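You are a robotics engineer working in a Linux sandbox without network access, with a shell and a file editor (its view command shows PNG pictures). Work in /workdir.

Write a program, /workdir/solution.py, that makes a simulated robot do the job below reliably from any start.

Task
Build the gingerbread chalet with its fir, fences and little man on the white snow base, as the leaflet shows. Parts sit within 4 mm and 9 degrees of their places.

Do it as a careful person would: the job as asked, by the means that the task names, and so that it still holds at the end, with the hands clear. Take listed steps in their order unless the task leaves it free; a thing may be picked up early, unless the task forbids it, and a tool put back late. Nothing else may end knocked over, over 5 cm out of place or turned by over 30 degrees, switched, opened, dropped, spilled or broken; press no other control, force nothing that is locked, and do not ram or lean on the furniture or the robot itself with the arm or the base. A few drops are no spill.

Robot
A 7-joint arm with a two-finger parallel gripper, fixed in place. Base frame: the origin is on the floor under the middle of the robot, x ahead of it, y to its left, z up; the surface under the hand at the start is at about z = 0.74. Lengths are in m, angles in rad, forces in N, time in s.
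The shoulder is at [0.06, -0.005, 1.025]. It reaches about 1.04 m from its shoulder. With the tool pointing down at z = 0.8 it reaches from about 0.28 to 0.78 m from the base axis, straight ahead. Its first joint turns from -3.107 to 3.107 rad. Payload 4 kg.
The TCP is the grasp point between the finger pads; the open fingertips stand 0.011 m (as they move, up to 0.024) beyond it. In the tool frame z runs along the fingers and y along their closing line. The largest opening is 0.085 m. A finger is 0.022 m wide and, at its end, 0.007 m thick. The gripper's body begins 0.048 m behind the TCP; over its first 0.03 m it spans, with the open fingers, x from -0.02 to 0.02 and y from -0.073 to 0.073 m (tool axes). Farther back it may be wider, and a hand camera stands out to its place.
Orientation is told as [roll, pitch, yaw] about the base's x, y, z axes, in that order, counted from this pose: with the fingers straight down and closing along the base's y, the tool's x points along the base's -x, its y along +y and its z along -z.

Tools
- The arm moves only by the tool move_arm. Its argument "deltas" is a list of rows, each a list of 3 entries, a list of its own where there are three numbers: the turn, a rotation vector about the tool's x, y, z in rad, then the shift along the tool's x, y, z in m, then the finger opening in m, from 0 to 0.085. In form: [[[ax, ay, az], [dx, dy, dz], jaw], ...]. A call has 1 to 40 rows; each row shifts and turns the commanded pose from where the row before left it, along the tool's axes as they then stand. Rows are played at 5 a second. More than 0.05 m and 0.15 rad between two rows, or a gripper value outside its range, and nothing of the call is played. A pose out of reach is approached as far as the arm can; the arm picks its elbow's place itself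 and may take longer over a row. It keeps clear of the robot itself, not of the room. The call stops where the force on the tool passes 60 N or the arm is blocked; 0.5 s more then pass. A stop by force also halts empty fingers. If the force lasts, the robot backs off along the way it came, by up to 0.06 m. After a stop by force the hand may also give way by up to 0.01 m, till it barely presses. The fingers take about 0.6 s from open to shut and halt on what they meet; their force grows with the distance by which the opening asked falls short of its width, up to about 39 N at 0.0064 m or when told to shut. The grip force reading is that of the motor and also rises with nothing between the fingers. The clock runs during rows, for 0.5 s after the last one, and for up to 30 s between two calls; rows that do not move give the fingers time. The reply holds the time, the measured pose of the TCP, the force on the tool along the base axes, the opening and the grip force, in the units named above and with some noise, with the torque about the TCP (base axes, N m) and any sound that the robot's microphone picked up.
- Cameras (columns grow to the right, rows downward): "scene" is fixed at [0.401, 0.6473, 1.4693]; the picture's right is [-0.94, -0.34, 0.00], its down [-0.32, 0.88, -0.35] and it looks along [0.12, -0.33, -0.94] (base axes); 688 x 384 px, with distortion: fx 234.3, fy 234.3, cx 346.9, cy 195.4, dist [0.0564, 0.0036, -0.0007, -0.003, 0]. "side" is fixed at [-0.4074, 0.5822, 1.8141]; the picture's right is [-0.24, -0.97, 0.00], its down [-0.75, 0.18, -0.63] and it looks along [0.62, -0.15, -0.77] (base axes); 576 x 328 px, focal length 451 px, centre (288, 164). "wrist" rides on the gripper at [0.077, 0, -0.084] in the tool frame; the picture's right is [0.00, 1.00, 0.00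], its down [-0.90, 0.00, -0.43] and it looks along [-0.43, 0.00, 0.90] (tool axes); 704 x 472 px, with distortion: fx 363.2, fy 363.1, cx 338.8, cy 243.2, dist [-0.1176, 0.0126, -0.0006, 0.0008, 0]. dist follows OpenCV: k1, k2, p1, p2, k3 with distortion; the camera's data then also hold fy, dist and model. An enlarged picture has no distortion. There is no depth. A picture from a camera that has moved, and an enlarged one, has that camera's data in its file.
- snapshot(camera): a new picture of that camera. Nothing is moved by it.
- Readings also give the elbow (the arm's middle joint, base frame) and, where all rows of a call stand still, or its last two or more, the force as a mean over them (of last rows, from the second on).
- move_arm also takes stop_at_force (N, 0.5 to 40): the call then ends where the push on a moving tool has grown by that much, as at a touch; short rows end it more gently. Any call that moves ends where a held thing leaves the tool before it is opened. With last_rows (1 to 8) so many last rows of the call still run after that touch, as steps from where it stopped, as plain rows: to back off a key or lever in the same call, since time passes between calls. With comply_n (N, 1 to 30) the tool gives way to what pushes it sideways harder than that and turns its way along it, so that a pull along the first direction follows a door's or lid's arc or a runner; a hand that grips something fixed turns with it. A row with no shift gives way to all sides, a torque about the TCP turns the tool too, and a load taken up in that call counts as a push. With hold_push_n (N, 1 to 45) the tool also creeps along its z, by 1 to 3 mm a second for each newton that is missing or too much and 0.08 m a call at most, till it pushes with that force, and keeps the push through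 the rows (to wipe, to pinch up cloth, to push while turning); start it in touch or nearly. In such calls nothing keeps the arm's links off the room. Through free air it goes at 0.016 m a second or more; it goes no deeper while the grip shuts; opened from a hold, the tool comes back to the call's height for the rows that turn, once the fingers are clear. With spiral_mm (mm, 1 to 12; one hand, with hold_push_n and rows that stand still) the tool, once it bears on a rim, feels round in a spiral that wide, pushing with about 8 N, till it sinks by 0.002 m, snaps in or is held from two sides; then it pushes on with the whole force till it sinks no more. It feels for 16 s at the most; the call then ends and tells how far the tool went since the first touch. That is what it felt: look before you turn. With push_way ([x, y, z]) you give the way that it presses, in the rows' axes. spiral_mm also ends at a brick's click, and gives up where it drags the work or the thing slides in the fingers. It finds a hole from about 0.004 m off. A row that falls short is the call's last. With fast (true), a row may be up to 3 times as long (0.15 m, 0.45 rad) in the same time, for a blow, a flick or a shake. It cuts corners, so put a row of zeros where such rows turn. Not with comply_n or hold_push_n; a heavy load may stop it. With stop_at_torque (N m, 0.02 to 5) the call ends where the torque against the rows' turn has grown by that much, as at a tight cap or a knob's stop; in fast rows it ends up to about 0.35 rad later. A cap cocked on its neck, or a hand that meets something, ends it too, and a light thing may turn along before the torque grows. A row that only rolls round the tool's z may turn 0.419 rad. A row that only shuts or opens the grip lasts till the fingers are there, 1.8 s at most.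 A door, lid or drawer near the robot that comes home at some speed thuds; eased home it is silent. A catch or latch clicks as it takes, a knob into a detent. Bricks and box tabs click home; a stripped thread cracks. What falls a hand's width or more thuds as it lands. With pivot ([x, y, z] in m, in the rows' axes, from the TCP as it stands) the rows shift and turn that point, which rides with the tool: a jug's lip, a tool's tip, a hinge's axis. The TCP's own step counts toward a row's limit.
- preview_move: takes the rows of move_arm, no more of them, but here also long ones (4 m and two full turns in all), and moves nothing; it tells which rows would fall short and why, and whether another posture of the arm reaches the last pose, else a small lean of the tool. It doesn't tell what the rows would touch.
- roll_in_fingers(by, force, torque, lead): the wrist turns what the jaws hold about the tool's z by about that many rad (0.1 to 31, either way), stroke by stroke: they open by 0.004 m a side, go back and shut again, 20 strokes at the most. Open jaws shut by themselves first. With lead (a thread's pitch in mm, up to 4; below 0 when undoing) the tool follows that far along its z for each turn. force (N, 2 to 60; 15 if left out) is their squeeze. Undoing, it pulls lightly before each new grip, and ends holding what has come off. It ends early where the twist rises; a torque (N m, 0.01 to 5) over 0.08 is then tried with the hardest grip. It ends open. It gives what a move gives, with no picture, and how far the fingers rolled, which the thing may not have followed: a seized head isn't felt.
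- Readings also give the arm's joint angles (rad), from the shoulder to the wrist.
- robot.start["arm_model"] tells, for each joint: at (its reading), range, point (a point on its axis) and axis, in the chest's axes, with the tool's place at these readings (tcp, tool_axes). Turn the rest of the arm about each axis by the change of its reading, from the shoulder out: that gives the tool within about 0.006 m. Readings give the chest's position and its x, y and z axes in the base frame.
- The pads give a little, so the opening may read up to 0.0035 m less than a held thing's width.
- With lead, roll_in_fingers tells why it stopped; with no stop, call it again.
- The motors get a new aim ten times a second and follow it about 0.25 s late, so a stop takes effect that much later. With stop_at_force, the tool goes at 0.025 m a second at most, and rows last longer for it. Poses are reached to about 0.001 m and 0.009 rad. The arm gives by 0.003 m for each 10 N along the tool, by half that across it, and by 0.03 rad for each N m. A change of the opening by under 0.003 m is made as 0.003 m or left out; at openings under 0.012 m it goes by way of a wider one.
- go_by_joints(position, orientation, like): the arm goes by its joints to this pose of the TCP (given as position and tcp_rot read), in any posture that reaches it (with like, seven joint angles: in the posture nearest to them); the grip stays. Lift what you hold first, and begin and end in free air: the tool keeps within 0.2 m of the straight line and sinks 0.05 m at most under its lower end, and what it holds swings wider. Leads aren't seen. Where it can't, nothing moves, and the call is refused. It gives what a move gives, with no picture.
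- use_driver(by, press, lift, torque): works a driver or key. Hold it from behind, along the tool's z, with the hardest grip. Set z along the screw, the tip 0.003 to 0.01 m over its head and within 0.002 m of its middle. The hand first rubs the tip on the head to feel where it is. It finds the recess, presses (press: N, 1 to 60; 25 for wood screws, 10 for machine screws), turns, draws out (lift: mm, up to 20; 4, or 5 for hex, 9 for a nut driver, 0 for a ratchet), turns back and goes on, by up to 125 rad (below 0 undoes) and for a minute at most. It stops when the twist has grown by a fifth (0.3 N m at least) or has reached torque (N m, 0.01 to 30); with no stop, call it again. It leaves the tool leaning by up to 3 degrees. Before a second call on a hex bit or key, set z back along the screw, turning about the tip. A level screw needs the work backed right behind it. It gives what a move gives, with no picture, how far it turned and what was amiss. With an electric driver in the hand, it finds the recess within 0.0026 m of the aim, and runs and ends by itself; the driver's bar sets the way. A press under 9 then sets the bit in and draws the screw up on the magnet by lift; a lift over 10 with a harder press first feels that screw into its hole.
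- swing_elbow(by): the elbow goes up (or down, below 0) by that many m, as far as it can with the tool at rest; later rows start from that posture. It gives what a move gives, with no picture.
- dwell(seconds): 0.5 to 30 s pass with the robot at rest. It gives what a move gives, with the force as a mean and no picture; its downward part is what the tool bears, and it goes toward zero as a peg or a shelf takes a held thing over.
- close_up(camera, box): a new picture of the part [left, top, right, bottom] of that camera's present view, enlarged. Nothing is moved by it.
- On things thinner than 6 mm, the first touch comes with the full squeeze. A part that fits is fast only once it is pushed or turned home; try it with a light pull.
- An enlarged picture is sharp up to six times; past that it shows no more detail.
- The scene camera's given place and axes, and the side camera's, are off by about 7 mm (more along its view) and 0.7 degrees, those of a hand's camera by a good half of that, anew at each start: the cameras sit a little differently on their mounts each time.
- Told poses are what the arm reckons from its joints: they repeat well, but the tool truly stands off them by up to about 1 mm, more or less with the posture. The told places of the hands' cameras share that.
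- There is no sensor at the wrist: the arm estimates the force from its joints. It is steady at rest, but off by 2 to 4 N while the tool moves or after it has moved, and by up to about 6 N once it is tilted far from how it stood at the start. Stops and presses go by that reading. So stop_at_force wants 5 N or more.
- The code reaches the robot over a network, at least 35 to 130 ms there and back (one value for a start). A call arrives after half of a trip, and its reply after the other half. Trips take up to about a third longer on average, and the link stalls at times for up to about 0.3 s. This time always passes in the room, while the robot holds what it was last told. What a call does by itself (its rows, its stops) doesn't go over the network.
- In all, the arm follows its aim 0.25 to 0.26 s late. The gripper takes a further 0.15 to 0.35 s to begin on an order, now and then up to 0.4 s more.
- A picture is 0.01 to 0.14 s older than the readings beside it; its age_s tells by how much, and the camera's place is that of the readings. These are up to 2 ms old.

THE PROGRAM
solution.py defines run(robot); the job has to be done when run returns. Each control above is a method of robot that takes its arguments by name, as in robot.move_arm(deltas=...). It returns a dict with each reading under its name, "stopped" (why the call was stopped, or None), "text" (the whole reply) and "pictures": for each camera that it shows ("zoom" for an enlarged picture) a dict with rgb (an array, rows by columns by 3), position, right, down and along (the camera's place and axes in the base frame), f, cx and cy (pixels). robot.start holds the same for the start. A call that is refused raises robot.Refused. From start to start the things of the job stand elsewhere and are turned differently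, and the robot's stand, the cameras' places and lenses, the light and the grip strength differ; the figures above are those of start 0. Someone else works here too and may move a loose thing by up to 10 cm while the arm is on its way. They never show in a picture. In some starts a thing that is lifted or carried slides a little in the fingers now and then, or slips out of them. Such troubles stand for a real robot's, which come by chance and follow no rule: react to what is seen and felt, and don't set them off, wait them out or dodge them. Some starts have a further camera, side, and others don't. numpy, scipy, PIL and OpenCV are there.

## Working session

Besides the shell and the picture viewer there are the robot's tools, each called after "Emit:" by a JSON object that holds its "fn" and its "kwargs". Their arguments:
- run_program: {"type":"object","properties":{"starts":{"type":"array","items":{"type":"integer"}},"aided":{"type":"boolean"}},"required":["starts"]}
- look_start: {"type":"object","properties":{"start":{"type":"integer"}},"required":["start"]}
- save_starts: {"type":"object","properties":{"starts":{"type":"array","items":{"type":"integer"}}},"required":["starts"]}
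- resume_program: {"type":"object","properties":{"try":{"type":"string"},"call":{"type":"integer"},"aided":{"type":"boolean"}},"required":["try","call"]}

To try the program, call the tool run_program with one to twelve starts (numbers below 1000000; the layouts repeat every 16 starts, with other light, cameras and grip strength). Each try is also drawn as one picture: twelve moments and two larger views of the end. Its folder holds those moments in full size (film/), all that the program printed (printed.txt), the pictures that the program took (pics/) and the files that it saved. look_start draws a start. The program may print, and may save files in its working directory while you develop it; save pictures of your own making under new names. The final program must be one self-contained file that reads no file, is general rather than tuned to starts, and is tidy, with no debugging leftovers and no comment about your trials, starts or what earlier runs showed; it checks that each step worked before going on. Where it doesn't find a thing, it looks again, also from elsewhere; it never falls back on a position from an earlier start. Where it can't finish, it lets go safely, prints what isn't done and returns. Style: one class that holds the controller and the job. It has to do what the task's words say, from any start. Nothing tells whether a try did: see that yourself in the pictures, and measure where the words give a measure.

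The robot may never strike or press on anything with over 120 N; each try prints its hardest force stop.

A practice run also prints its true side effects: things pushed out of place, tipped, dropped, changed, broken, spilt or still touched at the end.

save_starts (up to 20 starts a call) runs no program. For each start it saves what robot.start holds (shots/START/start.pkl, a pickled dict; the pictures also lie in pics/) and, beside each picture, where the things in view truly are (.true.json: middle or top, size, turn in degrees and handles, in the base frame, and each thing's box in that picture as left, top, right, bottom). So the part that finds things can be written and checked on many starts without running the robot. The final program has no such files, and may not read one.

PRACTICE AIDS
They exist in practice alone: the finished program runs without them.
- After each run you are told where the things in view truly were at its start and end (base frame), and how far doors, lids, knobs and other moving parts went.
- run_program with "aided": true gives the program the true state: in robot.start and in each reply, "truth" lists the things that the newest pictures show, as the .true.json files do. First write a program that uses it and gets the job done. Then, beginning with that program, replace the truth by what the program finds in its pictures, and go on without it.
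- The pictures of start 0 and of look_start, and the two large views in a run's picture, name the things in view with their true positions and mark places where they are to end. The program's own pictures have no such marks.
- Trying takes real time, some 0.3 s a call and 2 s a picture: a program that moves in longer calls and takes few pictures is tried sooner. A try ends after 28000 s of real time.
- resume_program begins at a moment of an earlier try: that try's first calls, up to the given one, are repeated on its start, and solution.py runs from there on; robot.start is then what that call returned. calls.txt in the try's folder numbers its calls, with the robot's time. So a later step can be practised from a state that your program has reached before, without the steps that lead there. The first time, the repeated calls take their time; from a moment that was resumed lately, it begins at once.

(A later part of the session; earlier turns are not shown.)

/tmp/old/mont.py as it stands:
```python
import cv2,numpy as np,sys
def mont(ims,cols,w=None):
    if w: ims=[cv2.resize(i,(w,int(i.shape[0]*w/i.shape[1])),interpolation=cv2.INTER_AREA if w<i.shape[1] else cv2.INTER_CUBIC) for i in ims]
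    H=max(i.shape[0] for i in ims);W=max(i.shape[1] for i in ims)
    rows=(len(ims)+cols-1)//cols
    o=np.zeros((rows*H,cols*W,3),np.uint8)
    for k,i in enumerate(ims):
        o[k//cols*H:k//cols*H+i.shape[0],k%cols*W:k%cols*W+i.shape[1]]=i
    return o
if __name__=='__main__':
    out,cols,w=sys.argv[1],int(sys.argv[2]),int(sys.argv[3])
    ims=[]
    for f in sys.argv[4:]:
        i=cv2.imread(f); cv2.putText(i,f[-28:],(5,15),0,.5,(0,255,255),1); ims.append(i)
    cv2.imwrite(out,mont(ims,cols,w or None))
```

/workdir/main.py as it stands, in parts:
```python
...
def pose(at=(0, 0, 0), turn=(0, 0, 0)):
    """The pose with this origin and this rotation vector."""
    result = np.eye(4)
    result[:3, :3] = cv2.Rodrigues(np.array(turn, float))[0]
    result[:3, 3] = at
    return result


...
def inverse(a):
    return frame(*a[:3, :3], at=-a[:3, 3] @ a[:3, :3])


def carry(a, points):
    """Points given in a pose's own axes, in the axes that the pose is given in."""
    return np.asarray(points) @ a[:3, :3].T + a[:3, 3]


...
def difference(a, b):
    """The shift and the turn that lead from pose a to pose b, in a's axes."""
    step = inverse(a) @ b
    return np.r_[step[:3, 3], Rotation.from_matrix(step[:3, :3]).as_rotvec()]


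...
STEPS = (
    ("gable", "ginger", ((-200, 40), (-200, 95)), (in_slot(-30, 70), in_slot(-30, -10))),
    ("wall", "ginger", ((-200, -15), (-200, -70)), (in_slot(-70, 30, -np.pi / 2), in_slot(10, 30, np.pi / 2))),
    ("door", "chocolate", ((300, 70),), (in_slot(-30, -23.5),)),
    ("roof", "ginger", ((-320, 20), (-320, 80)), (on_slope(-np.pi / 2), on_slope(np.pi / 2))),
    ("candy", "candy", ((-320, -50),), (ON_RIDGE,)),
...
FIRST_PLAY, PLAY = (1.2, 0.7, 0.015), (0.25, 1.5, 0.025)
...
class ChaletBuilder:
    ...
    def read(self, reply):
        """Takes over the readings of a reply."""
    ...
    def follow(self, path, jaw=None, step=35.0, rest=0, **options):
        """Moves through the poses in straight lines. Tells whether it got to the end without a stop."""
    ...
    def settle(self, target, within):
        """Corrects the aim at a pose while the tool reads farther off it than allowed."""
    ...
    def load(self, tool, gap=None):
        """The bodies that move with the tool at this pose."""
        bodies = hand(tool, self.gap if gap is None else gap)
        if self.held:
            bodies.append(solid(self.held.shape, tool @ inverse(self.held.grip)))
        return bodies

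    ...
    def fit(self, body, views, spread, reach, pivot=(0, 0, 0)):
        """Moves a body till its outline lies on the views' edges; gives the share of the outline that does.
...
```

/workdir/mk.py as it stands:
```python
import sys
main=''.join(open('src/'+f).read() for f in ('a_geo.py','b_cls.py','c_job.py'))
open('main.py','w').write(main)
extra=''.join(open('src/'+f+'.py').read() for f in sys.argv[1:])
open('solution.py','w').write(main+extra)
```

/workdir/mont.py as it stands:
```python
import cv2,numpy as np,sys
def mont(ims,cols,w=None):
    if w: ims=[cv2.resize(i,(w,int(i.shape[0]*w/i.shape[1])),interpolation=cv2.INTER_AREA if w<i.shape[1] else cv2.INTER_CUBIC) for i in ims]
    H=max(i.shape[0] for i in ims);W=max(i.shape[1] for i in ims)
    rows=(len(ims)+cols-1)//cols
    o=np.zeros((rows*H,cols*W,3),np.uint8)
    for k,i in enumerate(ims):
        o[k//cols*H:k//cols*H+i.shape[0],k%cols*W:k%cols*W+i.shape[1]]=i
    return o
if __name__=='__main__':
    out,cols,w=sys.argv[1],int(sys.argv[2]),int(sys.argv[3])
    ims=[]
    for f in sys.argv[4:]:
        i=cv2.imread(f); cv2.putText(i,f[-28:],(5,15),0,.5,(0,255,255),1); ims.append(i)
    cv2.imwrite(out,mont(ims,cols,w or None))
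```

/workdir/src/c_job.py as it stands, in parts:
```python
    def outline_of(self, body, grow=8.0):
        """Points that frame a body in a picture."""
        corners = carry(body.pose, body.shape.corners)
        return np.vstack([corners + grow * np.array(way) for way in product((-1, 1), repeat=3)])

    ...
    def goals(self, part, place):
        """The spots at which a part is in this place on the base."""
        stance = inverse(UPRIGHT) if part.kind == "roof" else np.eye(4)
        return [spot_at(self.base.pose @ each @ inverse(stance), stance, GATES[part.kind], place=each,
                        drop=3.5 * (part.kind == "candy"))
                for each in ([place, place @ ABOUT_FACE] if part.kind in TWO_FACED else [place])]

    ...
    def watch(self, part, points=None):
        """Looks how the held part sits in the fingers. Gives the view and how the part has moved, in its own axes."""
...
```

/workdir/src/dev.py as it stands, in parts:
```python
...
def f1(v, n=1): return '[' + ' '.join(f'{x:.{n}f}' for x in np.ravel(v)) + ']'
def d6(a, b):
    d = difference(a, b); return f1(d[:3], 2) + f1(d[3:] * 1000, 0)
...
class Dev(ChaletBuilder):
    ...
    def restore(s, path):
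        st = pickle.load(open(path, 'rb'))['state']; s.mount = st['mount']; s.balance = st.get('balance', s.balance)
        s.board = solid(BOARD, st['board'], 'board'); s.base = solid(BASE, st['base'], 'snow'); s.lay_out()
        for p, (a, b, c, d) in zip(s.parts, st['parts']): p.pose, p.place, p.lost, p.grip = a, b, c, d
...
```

View /workdir/v/a.png

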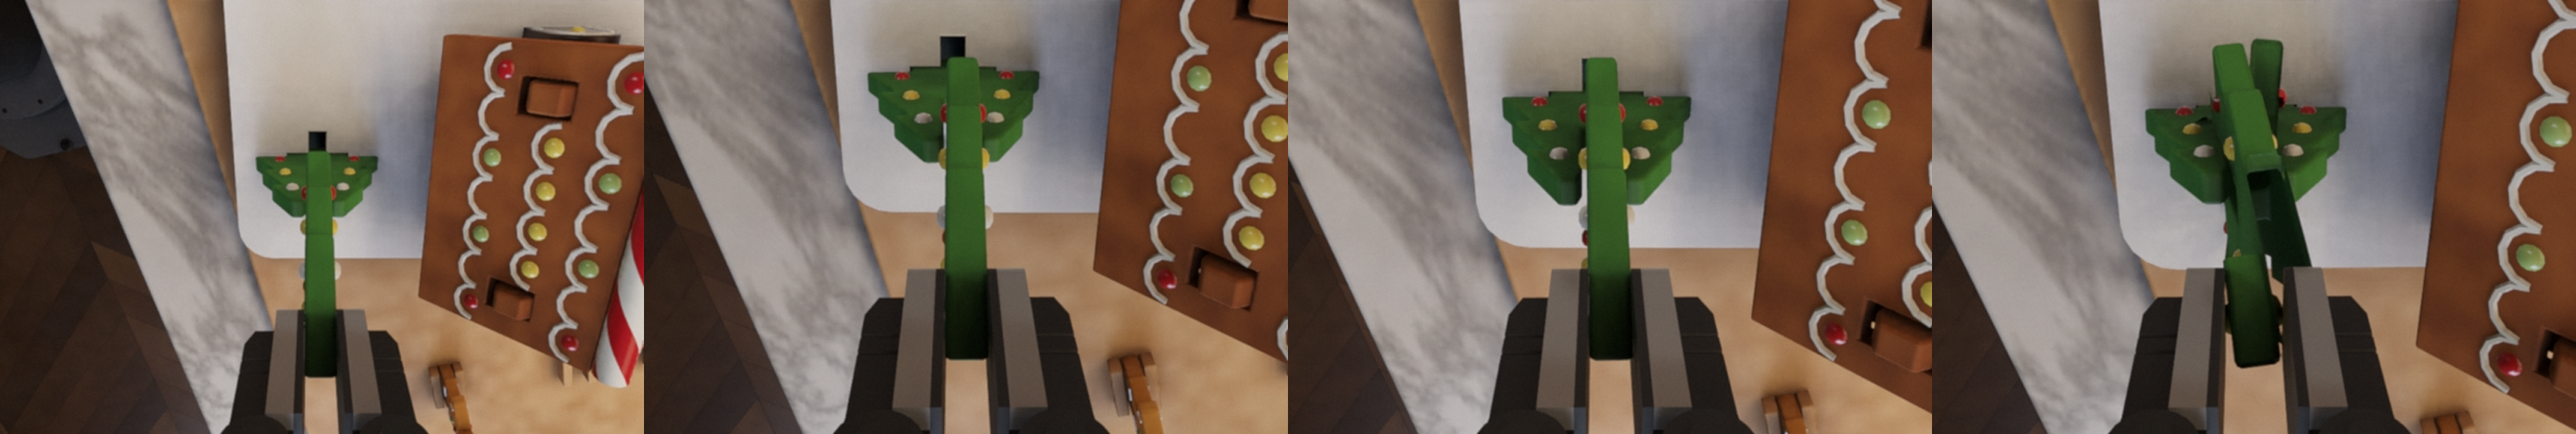

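```bash
cd /workdir && cat src/exp1.py src/exp2.py; ls shots; sed -n 270,360p src/b_cls.py
```

```text
def run(robot):
    c = Dev(robot); c.restore('/workdir/runs/010_start0/F009.pk'); c.survey = lambda: True
    try: c.build()
    except KeyboardInterrupt: pass
    except Exception: c.log(traceback.format_exc()); print(traceback.format_exc()[-600:])
    c.log('END', f'real {time.time() - c.t0:.0f}')

START = 3
def run(robot):
    c = Dev(robot); c.adrift = False; rng = np.random.default_rng(0)
    def series(name, n, opening, ask=9.2, pause=lambda: 0):
        seen = []
        for k in range(n):
            c.set_jaw(10 + opening()); g = c.gap; time.sleep(pause()); c.set_jaw(ask); seen.append(f'{g:.1f}>{c.squeeze:.1f}')
        print(name, *seen, file=c.f, flush=True)
    series('fixed', 16, lambda: 5)
    series('sleep', 16, lambda: 5, pause=lambda: rng.uniform(0, .3))
    series('random', 30, lambda: rng.uniform(3.5, 9))
    for o in (3, 4, 4.5, 5.5, 6, 7, 8, 10): series(f'o{o}', 10, lambda: o)
    series('ask9.1', 20, lambda: rng.uniform(3.5, 9), 9.1)
0
1
10
11
12
13
14
15
2
3
4
5
6
7
8
9
        points += outward * shape.radius[index, None]
        depth = np.linalg.norm(points - eye, axis=1)

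        others = [other for other in self.scene() if other is not body]
        bodies = [body] + others + view.hand
        probes = unit(np.vstack([points + outward * by for by in (-0.8, 0.05, 1.0)]) - eye)
        which, far = (found.reshape(3, -1) for found in first_hits(bodies, eye, probes))
        behind = which[2]
        if held:  # it may stand higher in a slot than is thought, and show more
            sunk = [solid(other.shape, shifted(other.pose, -4.5 * UP)) for other in others]
            which, far = (found.reshape(3, -1) for found in first_hits([body] + sunk + view.hand, eye, probes))
        colours = np.array([other.colour or body.colour for other in bodies])
        tones = np.array([COLOURS[colour] for colour in colours]) + 12.0
        own = np.where(mark[:, None], shape.tone[index], tones[0])
        contrast = 2 * (own - tones[behind]) / (own + tones[behind])
        weights = contrast - np.where(mark & (behind == 0), 0.5, 0.93)[:, None] * contrast.mean(1, keepdims=True)
        keep = ((which[0] == 0) | mark) & (far[1] > depth - 1) & (corner | contrast.any(1))
        keep &= (far[2] > depth - 1) | (corner | mark) & (which[2] == 0)
        if body.colour == "cream":  # it takes on the colour of its surroundings, so any edge may be its own
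            weights[~mark] = 0
        elif body.colour == "candy":  # all that its red and white share is that they are no more green than blue
            weights = np.outer(contrast[:, 2] - contrast[:, 1], (0, -1, 1))
        elif body.colour == "chocolate":  # its dark outline is lost over a slot and against the gable
            keep &= mark | (colours[behind] != "ginger") & (not held or (keep & mark).sum() < 20)
        rounding = np.clip(dot(outward, side + cap) / (1 + dot(side, cap)) - 1, 0, 0.38)
        inset = shape.bevel * rounding * (border & ~rim) - (body.trim[index] if held else 0)
        expected = (dot(weights, contrast) * np.where(mark, 0.65, 1))[keep]
        return Record(index=index[keep], points=(points - outward * inset[:, None])[keep], along=along[keep],
                      outward=outward[keep], depth=depth[keep], weights=weights[keep], expected=expected,
                      trust=np.clip(expected / 0.4, 0.4, 1))

    def edges(self, body, view, reach):
        """A body's outline in a view, and how well the picture's edges beside each of its points suit it."""
        edges = self.outline(body, view)
        if not len(edges.points):
            return None
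        blur = max(1.2 * np.median(edges.depth) / view.focal, reach / 14, 0.12)
        offsets, pitch = np.linspace(-reach - 3 * blur, reach + 3 * blur, 121, retstep=True)
        line = edges.points[:, None] + offsets[:, None] * edges.outward[:, None]
        light = sum(sample(view.light, project(view, line + by * edges.along[:, None])) for by in (-0.6, 0, 0.6))
        width = blur / pitch
        sides = np.clip(np.arange(121) + np.rint([[-2.5 * width], [2.5 * width]]).astype(int), 0, 120)
        inner, outer = gaussian_filter1d(light, width / 2, axis=1)[:, sides].swapaxes(0, 1)
        change = -5.8 * width * gaussian_filter1d(light, width, axis=1, order=1) / (inner + outer)
        plain = np.linalg.norm(change - 0.6 * change.mean(2, keepdims=True), axis=2) / 0.17
        if body.colour == "cream":  # what is on the inner side of its edges is warmer than snow or a slot
            plain *= inner @ (self.balance * (1, 0, -1.04)) > 0
        expected = np.maximum(edges.expected, 0.03)[:, None]
        edges.strength = strength = np.where(expected > 0.03, dot(change, edges.weights[:, None]) / expected, plain)
        before, after = np.roll(strength, 1, 1), np.roll(strength, -1, 1)
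        peaks = (strength > 0.25) & (strength >= before) & (strength > after)
        bend = np.where(peaks, 2 * strength - before - after, 1.0)
        edges.offsets = offsets + peaks * (after - before) / (2 * bend) * pitch
        edges.peaks = peaks * np.minimum(strength / 0.6, 1)
        edges.pitch, edges.blur = np.full((len(line), 1), pitch), np.full((len(line), 1), blur)
        return edges

    @staticmethod
    def nearest_edges(edges, expected, slack):
        """For each point of an outline, the offset and the merit of the edge that suits an expected offset best."""
        merit = edges.peaks * np.exp(-0.5 * ((edges.offsets - expected) / slack) ** 2)
        best = np.arange(len(merit)), merit.argmax(1)
        return edges.offsets[best], merit[best]

    def scatter(self, shape, count):
        """Points at random within a shape."""
        points = self.random.uniform(shape.low, shape.high, (4 * count, 3))
        return points[covers(shape, points)][:count]

    def filled(self, body, views):
        """How much of where the views should show a body has its colour, and not that of what lies behind it."""
        points, votes = carry(body.pose, self.scatter(body.shape, 300)), []
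        for view in views:
            others = [other for other in self.scene() if other is not body]
            eye, pixels = view.pose[:3, 3], project(view, points)
            rays, tints = unit(points - eye), tint([COLOURS[other.colour] for other in others + [body]])
            tints *= (0, 1, 0) if body.colour == "candy" else 1
            behind = tints[first_hits(others, eye, rays)[0]]
            seen = tint(sample(view.light, pixels[None])[0] * self.balance - 12)
            keep = (first_hits([body] + others + view.hand, eye, rays)[0] == 0) & in_picture(view, pixels)
            keep &= np.linalg.norm(behind - tints[-1], axis=1) > 0.25
            votes += list(dot(seen - (behind + tints[-1]) / 2, tints[-1] - behind)[keep] > 0)
        return np.mean(votes) if len(votes) > 25 else 1.0

    def fit(self, body, views, spread, reach, pivot=(0, 0, 0)):
        """Moves a body till its outline lies on the views' edges; gives the share of the outline that does.

        The spread tells how far off it may be along and about its own axes, the reach how far its edges may be.
        """
        spread, expected, support = np.maximum(spread, 1e-5), body.pose @ pose(pivot), 0.0
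        for stage, span in enumerate([reach] + [span for span in (4.0, 2.0, 1.2) if span < reach]):
```

Emit:
{"fn": "save_starts", "kwargs": {"starts": [45,47]}}

```text
shots/45: start.pkl, pics/000_scene.true.json, pics/000_wrist.true.json, pics/000_side.true.json
shots/47: start.pkl, pics/000_scene.true.json, pics/000_wrist.true.json, pics/000_side.true.json
```

```bash
cd /workdir && cat > src/exp3.py <<'E'

START = 45
def run(robot):
    c = Dev(robot); path = '/workdir/runs/034_start45/F180.pk'; c.restore(path); st = pickle.load(open(path, 'rb'))['state']
    part = c.held = c.parts[st['held']]; part.trim = st['trim']; part.play, part.support = PLAY, 0.8
    c.jaw, c.adrift = 7.25, False
    lower = [p for p in c.parts if p.kind == 'lower_fir'][0]
    place = [pl for k, _, _, pl in STEPS if k == 'upper_fir'][0][0]
    goal = min(c.goals(part, place), key=lambda g: np.linalg.norm(difference(g.seat, c.tool @ inverse(part.grip))[3:]))
    g0 = part.grip.copy(); low0 = c.base.pose @ lower.place
    def report(tag):
        c.follow([], rest=3)
        view, _ = c.watch(part, c.outline_of(lower))
        lower.pose = low0; r = c.fit(lower, [view], (0.5, 0.3, 0.5, 0.03, 0.03, 0.02), 3)
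        now = inverse(goal.seat) @ c.tool @ inverse(part.grip)
        tool = inverse(goal.seat) @ c.tool @ inverse(g0)
        print(tag, 'tool', d6(np.eye(4), tool), 'part', d6(np.eye(4), now), 'F', f1(c.force @ goal.seat[:3, :3]), f'grip {c.squeeze:.1f}', 'low', d6(low0, lower.pose), f'{r:.2f}')
    def go(x, y, z, **o):
        return c.follow([goal.seat @ pose((x, y, z)) @ g0], **o)
    report('start')
    go(0, 46, 3, step=8, stop_at_force=12); c.settle(goal.seat @ pose((0, 46, 3)) @ g0, 0.5); report('46')
    for y in (44, 43, 42, 41, 40, 39, 38, 37):
        go(0, y, 3); report(y)
    for z in (2, 1, 0):
        go(0, 37, z); report(f'z{z}')
    go(0, 35, 0); report(35)
E
python3 mk.py dev exp3
```

```text
(no output)
```

Emit:
{"fn": "resume_program", "kwargs": {"try": "034_start45", "call": 518}}

```text
start 45: the program ran to its end; ended at 853 s after 42 calls; force stops 0; side effects: chalet fir high is still touched; picture: runs/036_start45/film.png
truly, at the start (base frame, m): snow base middle [0.497, 0.328, 0.765], turned -148.0 degrees; gingerbread gable middle [0.398, 0.498, 0.805], turned -45.0 degrees; gingerbread wall middle [0.32, 0.42, 0.781], turned -45.0 degrees; gingerbread roof middle [0.299, 0.569, 0.791], turned -45.0 degrees; white chocolate fence middle [0.695, 0.088, 0.772], turned -45.0 degrees; gingerbread gable middle [0.437, 0.537, 0.805], turned -45.0 degrees; gingerbread wall middle [0.359, 0.459, 0.781], turned -45.0 degrees; gingerbread roof middle [0.341, 0.611, 0.791], turned -45.0 degrees; white chocolate fence middle [0.734, 0.127, 0.772], turned -45.0 degrees; candy stick middle [0.249, 0.519, 0.766], turned -65.0 degrees; chocolate door middle [0.773, 0.166, 0.779], turned -45.0 degrees; fir half with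 a split top middle [0.67, 0.226, 0.79], turned -45.0 degrees; fir half with a split foot middle [0.709, 0.265, 0.799], turned -45.0 degrees; gingerbread man middle [0.61, 0.166, 0.787], turned -45.0 degrees; chalet board middle [0.511, 0.328, 0.752], turned -45.0 degrees
truly, at the end (base frame, m): snow base middle [0.497, 0.328, 0.765], turned -148.0 degrees; gingerbread gable middle [0.56, 0.285, 0.819], turned -148.0 degrees; gingerbread wall middle [0.573, 0.34, 0.795], turned -58.0 degrees; gingerbread roof middle [0.566, 0.335, 0.847], turned 122.0 degrees; white chocolate fence middle [0.695, 0.088, 0.772], turned -45.0 degrees; gingerbread gable middle [0.517, 0.353, 0.819], turned -148.0 degrees; gingerbread wall middle [0.505, 0.297, 0.795], turned -58.0 degrees; gingerbread roof middle [0.512, 0.303, 0.847], turned -58.0 degrees; white chocolate fence middle [0.734, 0.127, 0.772], turned -45.0 degrees; candy stick middle [0.539, 0.318, 0.88], turned 32.0 degrees; chocolate door middle [0.51, 0.364, 0.793], turned -148.0 degrees; fir half with a split top middle [0.45, 0.257, 0.804], turned 32.0 degrees; fir half with a split foot middle [0.45, 0.257, 0.849], turned 122.0 degrees; gingerbread man middle [0.61, 0.166, 0.787], turned -45.0 degrees; chalet board middle [0.511, 0.328, 0.752], turned -45.0 degrees; chalet leaflet middle [0.725, 0.564, 0.873], turned -35.0 degrees
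start tool [-0.42 66.81 3.09][1 1 -4] part [-0.47 66.79 3.10][1 1 -5] F [-0.9 1.1 0.1] grip 5.5 low [0.25 -0.10 -0.80][-4 -3 -34] 0.91
46 tool [-0.16 46.00 3.49][-4 3 2] part [-0.20 46.01 2.93][2 5 1] F [0.7 0.5 0.6] grip 5.7 low [0.20 -0.11 -0.88][-3 -3 -43] 0.89
44 tool [0.01 44.00 3.59][-4 3 2] part [0.02 44.01 3.04][2 5 2] F [0.3 0.9 -0.4] grip 5.8 low [0.40 -0.13 -1.00][-3 -4 -44] 0.86
43 tool [0.07 42.90 3.51][-4 3 2] part [-0.02 42.83 2.90][3 5 1] F [0.3 1.3 -0.9] grip 6.0 low [0.38 -0.14 -1.06][-4 -5 -42] 0.89
42 tool [-0.07 41.80 3.54][-4 3 2] part [-0.30 41.68 2.87][3 5 -0] F [-0.0 0.7 -0.5] grip 5.6 low [0.45 -0.13 -0.97][-3 -5 -40] 0.88
41 tool [-0.01 40.50 3.45][-4 3 2] part [-0.23 40.34 2.72][4 6 -0] F [0.6 0.5 -0.1] grip 5.6 low [0.47 -0.14 -0.99][5 -0 -37] 0.92
40 tool [-0.20 39.80 3.57][-4 3 2] part [-0.38 39.61 2.82][4 6 0] F [0.8 0.2 -0.5] grip 5.3 low [0.44 -0.13 -0.87][12 -6 3] 0.85
39 tool [0.01 38.40 3.23][-4 3 2] part [-0.16 38.29 2.50][4 6 0] F [0.4 0.3 -0.2] grip 5.6 low [0.16 -0.14 -1.00][9 -7 4] 0.84
38 tool [0.01 37.40 3.23][-4 3 2] part [-0.14 37.31 2.55][3 6 1] F [0.1 1.5 -0.1] grip 5.1 low [0.16 -0.15 -1.01][10 -6 4] 0.84
37 tool [-0.03 36.30 3.68][-4 3 2] part [-0.17 36.17 3.01][3 5 1] F [-0.5 1.9 -0.3] grip 5.6 low [0.50 -0.14 -1.00][10 -6 2] 0.86
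z2 tool [0.25 37.10 2.67][-4 3 2] part [0.10 37.00 2.07][2 5 1] F [0.1 0.2 1.2] grip 5.7 low [0.35 -0.15 -1.04][10 -7 3] 0.86
z1 tool [0.24 37.20 1.37][-4 3 2] part [0.10 37.13 0.72][3 6 1] F [-0.5 -0.6 1.7] grip 5.9 low [0.36 -0.14 -0.97][7 -4 -2] 0.89
z0 tool [-0.23 36.90 0.60][-4 3 2] part [-0.38 36.88 0.04][2 5 1] F [0.6 -1.1 1.5] grip 5.4 low [0.33 -0.16 -1.07][22 -3 -2] 0.89
35 tool [-0.14 34.60 0.66][-4 3 2] part [-0.30 34.52 0.13][2 5 0] F [-0.3 0.1 1.2] grip 5.6 low [0.21 -0.17 -1.17][22 -2 -1] 0.91
```

```bash
cd /workdir && python3 - <<'E'
s=open('src/exp3.py').read()
head=s[:s.index("    report('start')")]
open('src/exp4.py','w').write(head+'''    def brief(tag):
        c.follow([], rest=3)
        tool = inverse(goal.seat) @ c.tool @ inverse(g0)
        print(tag, 'tool', d6(np.eye(4), tool), 'slit', f1(carry(tool, (0, 44, 0)), 2), 'F', f1(c.force @ goal.seat[:3, :3]), f'grip {c.gap:.1f}/{c.squeeze:.1f}')
    for y in (46, 39.5): go(0, y, 3, step=3)
    for z in (0, 0.4, 0.8, 1.2, 1.6, -0.4, -0.8, -1.2, -1.6):
        go(0, 35, z, step=3); c.settle(goal.seat @ pose((0, 35, z)) @ g0, 0.3)
        go(0, 29.5, z, step=3, stop_at_force=10); brief(f'z {z}')
    go(0, 35, 0, step=3); report('end')
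    for x in (-1.0, -1.8):
        go(x, 35, 0, step=3); brief(f'x {x}')
        for lean in (0.03, 0.06, 0.09, 0.12, 0.09, 0.06, 0.03, 0):
            c.follow([goal.seat @ pose((x, 79, 0), (lean, 0, 0)) @ pose((0, -44, 0)) @ g0]); brief(f'  lean {lean}')
''')
E
python3 mk.py dev exp4
```

```text
(no output)
```

Emit:
{"fn": "resume_program", "kwargs": {"try": "034_start45", "call": 518}}

```text
start 45: the program ran to its end; ended at 911 s after 94 calls; force stops 0; side effects: chalet fir high is still touched; picture: runs/037_start45/film.png
truly, at the start (base frame, m): snow base middle [0.497, 0.328, 0.765], turned -148.0 degrees; gingerbread gable middle [0.398, 0.498, 0.805], turned -45.0 degrees; gingerbread wall middle [0.32, 0.42, 0.781], turned -45.0 degrees; gingerbread roof middle [0.299, 0.569, 0.791], turned -45.0 degrees; white chocolate fence middle [0.695, 0.088, 0.772], turned -45.0 degrees; gingerbread gable middle [0.437, 0.537, 0.805], turned -45.0 degrees; gingerbread wall middle [0.359, 0.459, 0.781], turned -45.0 degrees; gingerbread roof middle [0.341, 0.611, 0.791], turned -45.0 degrees; white chocolate fence middle [0.734, 0.127, 0.772], turned -45.0 degrees; candy stick middle [0.249, 0.519, 0.766], turned -65.0 degrees; chocolate door middle [0.773, 0.166, 0.779], turned -45.0 degrees; fir half with a split top middle [0.67, 0.226, 0.79], turned -45.0 degrees; fir half with a split foot middle [0.709, 0.265, 0.799], turned -45.0 degrees; gingerbread man middle [0.61, 0.166, 0.787], turned -45.0 degrees; chalet board middle [0.511, 0.328, 0.752], turned -45.0 degrees
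truly, at the end (base frame, m): snow base middle [0.497, 0.328, 0.765], turned -148.0 degrees; gingerbread gable middle [0.56, 0.285, 0.819], turned -148.0 degrees; gingerbread roof middle [0.566, 0.335, 0.847], turned 122.0 degrees; white chocolate fence middle [0.695, 0.088, 0.772], turned -45.0 degrees; gingerbread gable middle [0.517, 0.353, 0.819], turned -148.0 degrees; gingerbread wall middle [0.505, 0.297, 0.795], turned -58.0 degrees; gingerbread roof middle [0.512, 0.303, 0.847], turned -58.0 degrees; white chocolate fence middle [0.734, 0.127, 0.772], turned -45.0 degrees; candy stick middle [0.539, 0.318, 0.88], turned 32.0 degrees; chocolate door middle [0.51, 0.364, 0.793], turned -148.0 degrees; fir half with a split top middle [0.449, 0.257, 0.804], turned 32.0 degrees; fir half with a split foot middle [0.449, 0.256, 0.85], turned 122.0 degrees; gingerbread man middle [0.61, 0.166, 0.787], turned -45.0 degrees; chalet board middle [0.511, 0.328, 0.752], turned -45.0 degrees; chalet leaflet middle [0.725, 0.564, 0.873], turned -35.0 degrees
0 1.09] F [-1.5 1.3 -0.2] grip 7.9/5.7
z 1.2 tool [0.87 29.60 2.08][-6 1 2] slit [0.79 73.60 1.83] F [-1.5 0.5 -2.1] grip 7.9/5.4
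z 1.6 tool [0.72 29.70 2.70][-6 2 2] slit [0.64 73.70 2.45] F [0.1 2.5 1.6] grip 7.9/5.6
z -0.4 tool [-0.17 29.50 0.20][-6 1 1] slit [-0.21 73.50 -0.05] F [-2.4 1.2 1.0] grip 7.9/5.5
z -0.8 tool [0.22 29.50 0.32][-6 2 1] slit [0.18 73.50 0.07] F [1.2 0.4 0.7] grip 7.9/5.8
z -1.2 tool [0.18 29.70 -1.12][-6 2 1] slit [0.14 73.70 -1.37] F [-1.4 1.0 0.1] grip 7.9/5.0
z -1.6 tool [0.60 30.10 -0.85][-6 2 1] slit [0.56 74.10 -1.10] F [-1.2 -0.3 1.0] grip 7.9/5.8
end tool [0.52 35.10 0.40][-6 2 1] part [0.65 35.11 0.20][-4 3 2] F [0.3 -0.3 -0.4] grip 6.1 low [0.43 -0.11 -0.62][-4 7 -1] 0.86
x -1.0 tool [-0.85 34.90 0.13][-6 1 1] slit [-0.89 78.90 -0.12] F [0.9 -0.6 -0.1] grip 7.9/5.4
  lean 0.03 tool [-0.06 35.24 -1.55][26 2 5] slit [-0.27 79.22 -0.40] F [-0.4 0.9 0.0] grip 7.9/5.8
  lean 0.06 tool [-0.05 35.51 -3.16][62 1 1] slit [-0.09 79.42 -0.42] F [0.2 0.9 -0.2] grip 7.9/5.7
  lean 0.09 tool [0.01 35.60 -3.86][87 1 5] slit [-0.21 79.44 -0.02] F [-0.1 0.3 0.6] grip 7.9/6.0
  lean 0.12 tool [-1.32 35.28 -5.71][121 0 -1] slit [-1.27 78.95 -0.38] F [1.5 1.7 0.7] grip 7.9/5.1
  lean 0.09 tool [-0.40 35.55 -4.36][92 0 -1] slit [-0.35 79.37 -0.30] F [-0.4 1.0 1.2] grip 7.9/6.1
  lean 0.06 tool [-0.24 35.00 -2.83][60 1 1] slit [-0.28 78.92 -0.18] F [-1.0 0.8 1.2] grip 7.9/5.8
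  lean 0.03 tool [-0.43 35.64 -1.16][27 2 1] slit [-0.47 79.63 0.04] F [-1.6 -0.2 0.1] grip 7.9/5.8
  lean 0 tool [-0.44 35.60 -0.30][3 2 -1] slit [-0.39 79.60 -0.15] F [0.7 0.6 1.6] grip 7.9/5.1
x -1.8 tool [-2.08 35.60 -0.67][3 2 -2] slit [-1.98 79.60 -0.52] F [0.8 1.8 1.0] grip 7.9/5.6
  lean 0.03 tool [-1.28 35.34 -1.69][27 1 1] slit [-1.32 79.32 -0.49] F [0.6 0.8 1.5] grip 7.9/6.3
  lean 0.06 tool [-1.13 35.78 -2.86][58 3 7] slit [-1.43 79.70 -0.29] F [0.3 1.3 0.6] grip 7.9/5.7
  lean 0.09 tool [-1.16 35.10 -3.77][87 3 7] slit [-1.46 78.93 0.07] F [-0.2 1.2 -0.7] grip 7.9/6.0
  lean 0.12 tool [-1.34 35.97 -6.31][121 1 1] slit [-1.37 79.65 -0.99] F [-0.8 1.5 0.1] grip 7.9/5.7
  lean 0.09 tool [-1.34 36.03 -4.06][90 1 3] slit [-1.46 79.85 -0.09] F [0.6 0.6 0.1] grip 7.9/5.6
  lean 0.06 tool [-1.74 35.99 -2.53][59 1 -2] slit [-1.65 79.91 0.08] F [-2.0 0.3 2.4] grip 7.9/5.6
  lean 0.03 tool [-1.31 35.74 -1.05][27 1 -0] slit [-1.30 79.72 0.15] F [-0.6 0.1 1.7] grip 7.9/5.1
  lean 0 tool [-0.95 35.90 -0.67][1 2 3] slit [-1.08 79.90 -0.61] F [-0.1 1.1 0.8] grip 7.9/5.5
```

```bash
cd /workdir && head -6 runs/037_start45/printed.txt
```

```text
z 0 tool [0.47 29.70 0.48][-6 2 1] slit [0.43 73.70 0.23] F [-0.7 0.9 0.4] grip 7.9/5.6
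z 0.4 tool [0.22 29.80 1.27][-6 1 1] slit [0.18 73.80 1.02] F [1.3 0.2 0.1] grip 7.9/6.0
z 0.8 tool [0.53 29.50 1.34][-6 1 1] slit [0.48 73.50 1.09] F [-1.5 1.3 -0.2] grip 7.9/5.7
z 1.2 tool [0.87 29.60 2.08][-6 1 2] slit [0.79 73.60 1.83] F [-1.5 0.5 -2.1] grip 7.9/5.4
z 1.6 tool [0.72 29.70 2.70][-6 2 2] slit [0.64 73.70 2.45] F [0.1 2.5 1.6] grip 7.9/5.6
z -0.4 tool [-0.17 29.50 0.20][-6 1 1] slit [-0.21 73.50 -0.05] F [-2.4 1.2 1.0] grip 7.9/5.5
```

```bash
cd /workdir && python3 - <<'E'
s=open('src/exp3.py').read()
head=s[:s.index("    report('start')")]
open('src/exp4.py','w').write(head+'''    def go(x, y, z, **o):
        return c.follow([goal.seat @ pose((x, y, z)) @ part.grip], **o)
    for y in (46, 39.5): go(0, y, 3, step=3)
    for z in (0.7, -0.9, 1.4, -1.6, 2.1, -2.3, 2.8):
        go(0, 36, z, step=3); c.settle(goal.seat @ pose((0, 36, z)) @ part.grip, 0.3)
        go(0, 26, z, step=3, stop_at_force=6); report(f'z {z} {bool(c.stopped)}')
        go(0, 36, z, step=3)
''')
E
python3 mk.py dev exp4
```

```text
(no output)
```

Emit:
{"fn": "resume_program", "kwargs": {"try": "034_start45", "call": 518}}

```text
start 45: the program ran to its end; ended at 877 s after 60 calls; force stops 0; side effects: chalet fir high is still touched; picture: runs/038_start45/film.png
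truly, at the start (base frame, m): snow base middle [0.497, 0.328, 0.765], turned -148.0 degrees; gingerbread gable middle [0.398, 0.498, 0.805], turned -45.0 degrees; gingerbread wall middle [0.32, 0.42, 0.781], turned -45.0 degrees; gingerbread roof middle [0.299, 0.569, 0.791], turned -45.0 degrees; white chocolate fence middle [0.695, 0.088, 0.772], turned -45.0 degrees; gingerbread gable middle [0.437, 0.537, 0.805], turned -45.0 degrees; gingerbread wall middle [0.359, 0.459, 0.781], turned -45.0 degrees; gingerbread roof middle [0.341, 0.611, 0.791], turned -45.0 degrees; white chocolate fence middle [0.734, 0.127, 0.772], turned -45.0 degrees; candy stick middle [0.249, 0.519, 0.766], turned -65.0 degrees; chocolate door middle [0.773, 0.166, 0.779], turned -45.0 degrees; fir half with a split top middle [0.67, 0.226, 0.79], turned -45.0 degrees; fir half with a split foot middle [0.709, 0.265, 0.799], turned -45.0 degrees; gingerbread man middle [0.61, 0.166, 0.787], turned -45.0 degrees; chalet board middle [0.511, 0.328, 0.752], turned -45.0 degrees
truly, at the end (base frame, m): snow base middle [0.497, 0.328, 0.765], turned -148.0 degrees; gingerbread gable middle [0.56, 0.285, 0.819], turned -148.0 degrees; gingerbread roof middle [0.566, 0.335, 0.847], turned 122.0 degrees; white chocolate fence middle [0.695, 0.088, 0.772], turned -45.0 degrees; gingerbread gable middle [0.517, 0.353, 0.819], turned -148.0 degrees; gingerbread wall middle [0.505, 0.297, 0.795], turned -58.0 degrees; gingerbread roof middle [0.512, 0.303, 0.847], turned -58.0 degrees; white chocolate fence middle [0.734, 0.127, 0.772], turned -45.0 degrees; candy stick middle [0.539, 0.318, 0.88], turned 32.0 degrees; chocolate door middle [0.51, 0.364, 0.793], turned -148.0 degrees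; fir half with a split top middle [0.45, 0.257, 0.804], turned 32.0 degrees; fir half with a split foot middle [0.452, 0.258, 0.851], turned 122.0 degrees; gingerbread man middle [0.61, 0.166, 0.787], turned -45.0 degrees; chalet board middle [0.511, 0.328, 0.752], turned -45.0 degrees; chalet leaflet middle [0.725, 0.564, 0.873], turned -35.0 degrees
z 0.7 False tool [-0.30 25.50 1.53][-6 2 1] part [-0.38 25.49 0.87][0 4 -0] F [-1.3 1.5 0.0] grip 5.6 low [0.47 -0.16 -0.95][23 2 -1] 0.92
z -0.9 False tool [-0.54 25.90 -0.16][-6 -5 1] part [-0.57 25.87 -0.66][-1 -3 1] F [-2.3 2.5 0.1] grip 5.8 low [0.15 -0.13 -0.66][14 -1 3] 0.92
z 1.4 False tool [-0.23 25.70 1.95][-4 -6 1] part [-0.13 25.69 1.55][-1 -4 2] F [-0.3 -0.6 0.5] grip 5.5 low [0.19 -0.11 -0.49][-4 1 -12] 0.91
z -1.6 False tool [-0.38 26.10 -1.56][-4 -6 1] part [-0.28 26.08 -1.86][-1 -5 2] F [-0.6 1.0 2.0] grip 5.1 low [0.01 -0.08 -0.38][1 -3 19] 0.91
z 2.1 True tool [-0.25 31.40 3.69][-6 -6 1] part [-0.02 33.20 3.12][-0 -4 4] F [0.1 0.0 1.3] grip 5.8 low [0.75 -0.10 -0.45][-6 -5 2] 0.88
z -2.3 True tool [-0.13 29.40 -2.13][-6 3 1] part [-0.18 32.06 -2.92][2 6 2] F [-1.1 0.8 -0.2] grip 5.5 low [0.44 -0.13 -0.57][-1 0 -2] 0.89
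z 2.8 True tool [-0.76 28.61 3.56][-12 -6 -5] part [0.06 32.17 3.49][-10 -6 6] F [-0.4 0.8 2.2] grip 5.7 low [0.74 -0.12 -0.63][-6 -4 3] 0.88
```

```bash
cd /workdir && python3 - <<'E'
s=open('src/exp3.py').read()
head=s[:s.index("    report('start')")]
open('src/exp4.py','w').write(head+'''    def go(x, y, z, **o):
        return c.follow([goal.seat @ pose((x, y, z)) @ part.grip], **o)
    go(0, 80, 3, step=3)
    for x in (0.6, -0.6, 1.2, -1.2, 1.8, -1.8, 2.4, -2.4):
        go(x, 80, 3, step=3); c.settle(goal.seat @ pose((x, 80, 3)) @ part.grip, 0.3)
        go(x, 71, 3, step=3, stop_at_force=6); report(f'x {x} {bool(c.stopped)}')
        go(x, 80, 3, step=3)
''')
E
python3 mk.py dev exp4
```

```text
(no output)
```

Emit:
{"fn": "resume_program", "kwargs": {"try": "034_start45", "call": 518}}

```text
start 45: the program ran to its end; ended at 886 s after 71 calls; force stops 0; side effects: chalet fir high is still touched; picture: runs/039_start45/film.png
truly, at the start (base frame, m): snow base middle [0.497, 0.328, 0.765], turned -148.0 degrees; gingerbread gable middle [0.398, 0.498, 0.805], turned -45.0 degrees; gingerbread wall middle [0.32, 0.42, 0.781], turned -45.0 degrees; gingerbread roof middle [0.299, 0.569, 0.791], turned -45.0 degrees; white chocolate fence middle [0.695, 0.088, 0.772], turned -45.0 degrees; gingerbread gable middle [0.437, 0.537, 0.805], turned -45.0 degrees; gingerbread wall middle [0.359, 0.459, 0.781], turned -45.0 degrees; gingerbread roof middle [0.341, 0.611, 0.791], turned -45.0 degrees; white chocolate fence middle [0.734, 0.127, 0.772], turned -45.0 degrees; candy stick middle [0.249, 0.519, 0.766], turned -65.0 degrees; chocolate door middle [0.773, 0.166, 0.779], turned -45.0 degrees; fir half with a split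 top middle [0.67, 0.226, 0.79], turned -45.0 degrees; fir half with a split foot middle [0.709, 0.265, 0.799], turned -45.0 degrees; gingerbread man middle [0.61, 0.166, 0.787], turned -45.0 degrees; chalet board middle [0.511, 0.328, 0.752], turned -45.0 degrees
truly, at the end (base frame, m): snow base middle [0.497, 0.328, 0.765], turned -148.0 degrees; gingerbread gable middle [0.56, 0.285, 0.819], turned -148.0 degrees; gingerbread roof middle [0.566, 0.335, 0.847], turned 122.0 degrees; white chocolate fence middle [0.695, 0.088, 0.772], turned -45.0 degrees; gingerbread gable middle [0.517, 0.353, 0.819], turned -148.0 degrees; gingerbread wall middle [0.505, 0.297, 0.795], turned -58.0 degrees; gingerbread roof middle [0.512, 0.303, 0.847], turned -58.0 degrees; white chocolate fence middle [0.734, 0.127, 0.772], turned -45.0 degrees; candy stick middle [0.539, 0.318, 0.88], turned 32.0 degrees; chocolate door middle [0.51, 0.364, 0.793], turned -148.0 degrees; fir half with a split top middle [0.447, 0.261, 0.804], turned 32.0 degrees; fir half with a split foot middle [0.453, 0.256, 0.895], turned 122.0 degrees; gingerbread man middle [0.61, 0.166, 0.787], turned -45.0 degrees; chalet board middle [0.511, 0.328, 0.752], turned -45.0 degrees; chalet leaflet middle [0.725, 0.564, 0.873], turned -35.0 degrees
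x 0.6 False tool [0.84 71.30 3.58][-6 1 1] part [0.82 71.26 3.52][-5 1 1] F [-0.5 2.5 0.4] grip 5.4 low [0.32 -0.05 -0.85][-6 -4 -32] 0.90
x -0.6 False tool [-0.49 71.60 3.60][-4 1 1] part [-0.55 71.57 3.52][-3 1 0] F [-0.4 0.4 0.3] grip 5.8 low [-0.04 -0.05 -0.75][-7 -3 -30] 0.89
x 1.2 False tool [1.56 70.40 3.73][-6 1 2] part [1.57 70.33 3.61][-4 1 2] F [-0.4 0.3 -0.4] grip 6.1 low [0.16 -0.07 -0.96][-9 -9 4] 0.85
x -1.2 False tool [-0.79 72.20 4.10][-6 2 1] part [7.56 73.44 4.12][-5 2 98] F [-2.4 3.7 1.1] grip 5.5 low [0.25 -0.00 -0.84][-54 3 9] 0.39
x 1.8 False tool [-7.00 73.87 3.95][-6 1 -98] part [3.84 74.56 4.05][-6 0 27] F [-1.5 7.0 0.0] grip 6.4 low [0.17 -0.05 -1.02][-58 2 6] 0.48
x -1.8 True tool [-11.28 74.51 3.57][1 1 -119] part [-0.48 75.10 3.61][2 1 6] F [-0.8 1.7 0.2] grip 5.3 low [0.11 -0.06 -0.92][-53 2 10] 0.51
x 2.4 True tool [-9.06 73.61 3.34][-4 1 -126] part [3.24 74.66 3.24][-2 2 17] F [0.5 1.8 0.8] grip 5.9 low [-0.04 -0.12 -0.83][-54 0 12] 0.51
x -2.4 False tool [-14.82 70.48 2.89][-1 1 -145] part [-2.53 71.30 2.73][2 1 -3] F [-0.7 2.4 0.2] grip 6.0 low [0.27 -0.12 -0.83][-54 -0 -19] 0.59
```

```bash
cd /workdir && cat off.py; sed -n 1,30p t13.py; grep -E "FIND.*lower_fir" runs/03[34]_start*/log.txt | cut -c6-100
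```

```text
import pickle,sys,cv2,numpy as np
import main
from main import *
from mont import mont
class R:
    def __init__(s,n=0): s.start=pickle.load(open(f'shots/{n}/start.pkl','rb'))
def load(run,n):
    d=pickle.load(open(f'runs/{run}/F{n:03d}.pk','rb')); st=d['state']
    c=ChaletBuilder(R()); c.mount=st['mount']; c.balance=st.get('balance',c.balance)
    c.base=solid(BASE,st['base'],'snow')
    if st['board'] is not None:
        c.board=solid(BOARD,st['board'],'board'); c.lay_out()
        for p,(a,b,l,g) in zip(c.parts,st['parts']): p.pose,p.place,p.lost,p.grip=a,b,l,g
    views=[]
    for v in d['views']:
        rgb=cv2.imread(f"runs/{run}/L{v['n']:03d}.png")[:,:,::-1]
        w=c.view_of(dict(rgb=rgb,f=v['focal'],cx=v['centre'][0]+.5,cy=v['centre'][1]+.5),v['pose']); w.rgb=rgb; w.tool=v['tool']; w.gap=v['gap']; w.hand=hand(v['tool'],v['gap'],False); views.append(w)
    body=c.base if d['who']=='base' else c.board if d['who']=='board' else c.parts[d['who']]
    if st.get('held') is not None: c.held=c.parts[st['held']]; n=len(c.held.shape.points); c.held.trim=np.r_[st.get('trim',[]),np.zeros(n)][:n]
    return c,body,views,d
def wire(view,bodies,k=1.5,im=None):
    if im is None: im=cv2.resize(np.ascontiguousarray(view.rgb[:,:,::-1]),None,fx=k,fy=k,interpolation=cv2.INTER_CUBIC)
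    for body in bodies:
        s=body.shape
        for loop in s.loops:
            for z,col in ((s.low[2],(255,255,0)),(s.high[2],(0,255,255))):
                p=(project(view,carry(body.pose,np.c_[loop,np.full(len(loop),z)]))+.5)*k-.5
                cv2.polylines(im,[np.int32(p*16)],True,col,1,cv2.LINE_AA,4)
    return im
def f1(v,n=1): return '['+' '.join(f'{x:.{n}f}' for x in np.ravel(v))+']'
def d6(a,b):
    d=difference(a,b); return f1(d[:3],2)+f1(d[3:]*1000,0)
def overlay(c,body,view,k=1.0):
    im=cv2.resize(np.ascontiguousarray(view.rgb[:,:,::-1]),None,fx=k,fy=k,interpolation=cv2.INTER_CUBIC); e=c.edges(body,view,1.2)
    if e:
        ok=(e.strength[:,abs(np.arange(-60,61)*e.pitch[0,0])<max(.3,e.blur[0,0])].max(1)>.25)
        for (u,v),g in zip((project(view,e.points)+.5)*k-.5,ok): cv2.circle(im,(int(u*16),int(v*16)),20,(0,255,0) if g else (255,0,255),-1,cv2.LINE_AA,4)
    return im
# sequential replay of watch on logged pictures
from off import *
import re,os
from multiprocessing import Pool
def seqs(run):
    out=[]; lastL=None; true=None
    for line in open(f'runs/{run}/log.txt'):
        if 'PICK c' in line: out.append([])
        m=re.search(r'in tool \[(.*)\] (\S+) (\S+)',line)
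        if m: true=(np.array(m[1].split(),float),m[3])
        m=re.search(r'fit(\d+) L\[(\d+)\] (\w+)\*',line)
        if m and m[2]!=lastL: lastL=m[2]; out[-1].append((int(m[1]),m[3],true)); true=None
    return [(run,s) for s in out if s]
def go(a):
    run,s=a; keep=None; res=[]; t0=None
    for n,kind,true in s:
        c,b,views,d=load(run,n); v=views[0]; c.tool=v.tool; c.look=lambda p=None: v
        b.play=main.FIRST_PLAY if keep is None else main.PLAY
        if keep is None: first=b.grip; b.support=0.8; b.trim=-0.023*((b.shape.points-b.shape.middle)@b.grip[:3,1])*(b.shape.faces[0]@b.grip[:3,1])*(v.gap>70)
        else: b.grip,b.support,b.trim=keep
        _,mo=c.watch(b); keep=(b.grip,b.support,b.trim)
        cs=b.shape.corners; dy=abs((carry(mo,cs)-cs)@b.pose[2,:3]).max()
        tot=first@inverse(b.grip); est=carry(inverse(b.grip),b.shape.middle)
        e=np.linalg.norm((est-true[0])[[0,2]]) if true else -1
        ang=1000*difference(np.eye(4),tot)[3+np.argmax(abs(first[:3,1]))]
        res.append(f'{n}:{dy:.1f}{"!" if dy>1.5 else ""}/{ang:.0f}/{b.support:.1f}'+(f'/E{e:.1f}' if e>1.7 else '')+(f'/t{true[1]}' if true and true[1] not in('0','1','45','44','46','90') else ''))
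    return f'{run[-1]} {s[0][1]} '+' '.join(res)
if os.environ.get('SET'): exec(os.environ['SET'],vars(main))
if __name__=='__main__':
    kinds=os.environ.get('K','').split()
033_start24/log.txt:  787 FIND c507 lower_fir True 0.11 [0.27 -0.25 0.05][3 1 -1]
033_start25/log.txt:  738 FIND c481 lower_fir True 0.14 [0.36 0.11 0.34][3 2 1]
033_start26/log.txt:  805 FIND c513 lower_fir True 0.42 [-0.35 0.33 -1.48][-4 -2 -4]
033_start27/log.txt:  716 FIND c472 lower_fir True 0.14 [0.37 0.07 -0.53][5 -1 -1]
033_start28/log.txt:  930 FIND c602 lower_fir True 0.26 [0.68 0.61 -0.13][-2 3 -3]
033_start29/log.txt:  757 FIND c467 lower_fir True 0.33 [-1.54 -0.07 -0.12][5 -2 -6]
033_start30/log.txt:  712 FIND c431 lower_fir True 0.32 [0.78 -0.00 0.51][7 -3 -7]
033_start31/log.txt:  781 FIND c488 lower_fir True 0.22 [0.42 0.22 0.74][0 -4 1]
033_start32/log.txt:  782 FIND c504 lower_fir True 0.07 [0.25 0.20 -0.28][3 4 3]
033_start33/log.txt:  779 FIND c507 lower_fir True 0.18 [0.11 0.58 0.39][1 6 2]
033_start34/log.txt:  769 FIND c493 lower_fir True 0.43 [-1.49 0.31 0.78][0 2 -0]
033_start35/log.txt:  769 FIND c498 lower_fir True 0.17 [-0.52 -0.63 0.09][-5 -1 -8]
034_start36/log.txt:  725 FIND c473 lower_fir True 0.18 [0.19 0.17 -0.61][1 -4 -4]
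034_start37/log.txt:  773 FIND c485 lower_fir True 0.21 [0.11 0.71 -0.47][1 -4 -1]
034_start38/log.txt:  936 FIND c599 lower_fir True 0.11 [0.16 -0.37 0.21][-1 -1 1]
034_start39/log.txt:  690 FIND c484 lower_fir True 0.28 [0.98 0.45 0.52][-0 -2 3]
034_start40/log.txt:  700 FIND c450 lower_fir True 0.13 [-0.08 0.01 0.25][7 7 -2]
034_start41/log.txt:  758 FIND c493 lower_fir True 0.37 [1.04 -0.01 0.88][0 1 -3]
034_start42/log.txt:  733 FIND c460 lower_fir True 0.43 [0.31 0.14 -1.56][-1 -5 -6]
034_start43/log.txt:  684 FIND c457 lower_fir True 0.23 [0.46 0.55 -0.68][5 2 -2]
034_start44/log.txt:  785 FIND c513 lower_fir True 0.08 [0.09 0.16 0.09][-1 8 -4]
034_start45/log.txt:  768 FIND c483 lower_fir True 0.30 [-1.09 0.09 0.57][-0 3 -1]
034_start46/log.txt:  678 FIND c440 lower_fir True 0.11 [0.19 -0.07 0.26][0 -4 -4]
034_start47/log.txt: 1191 FIND c680 lower_fir True 0.16 [0.23 0.41 0.50][0 1 5]
```

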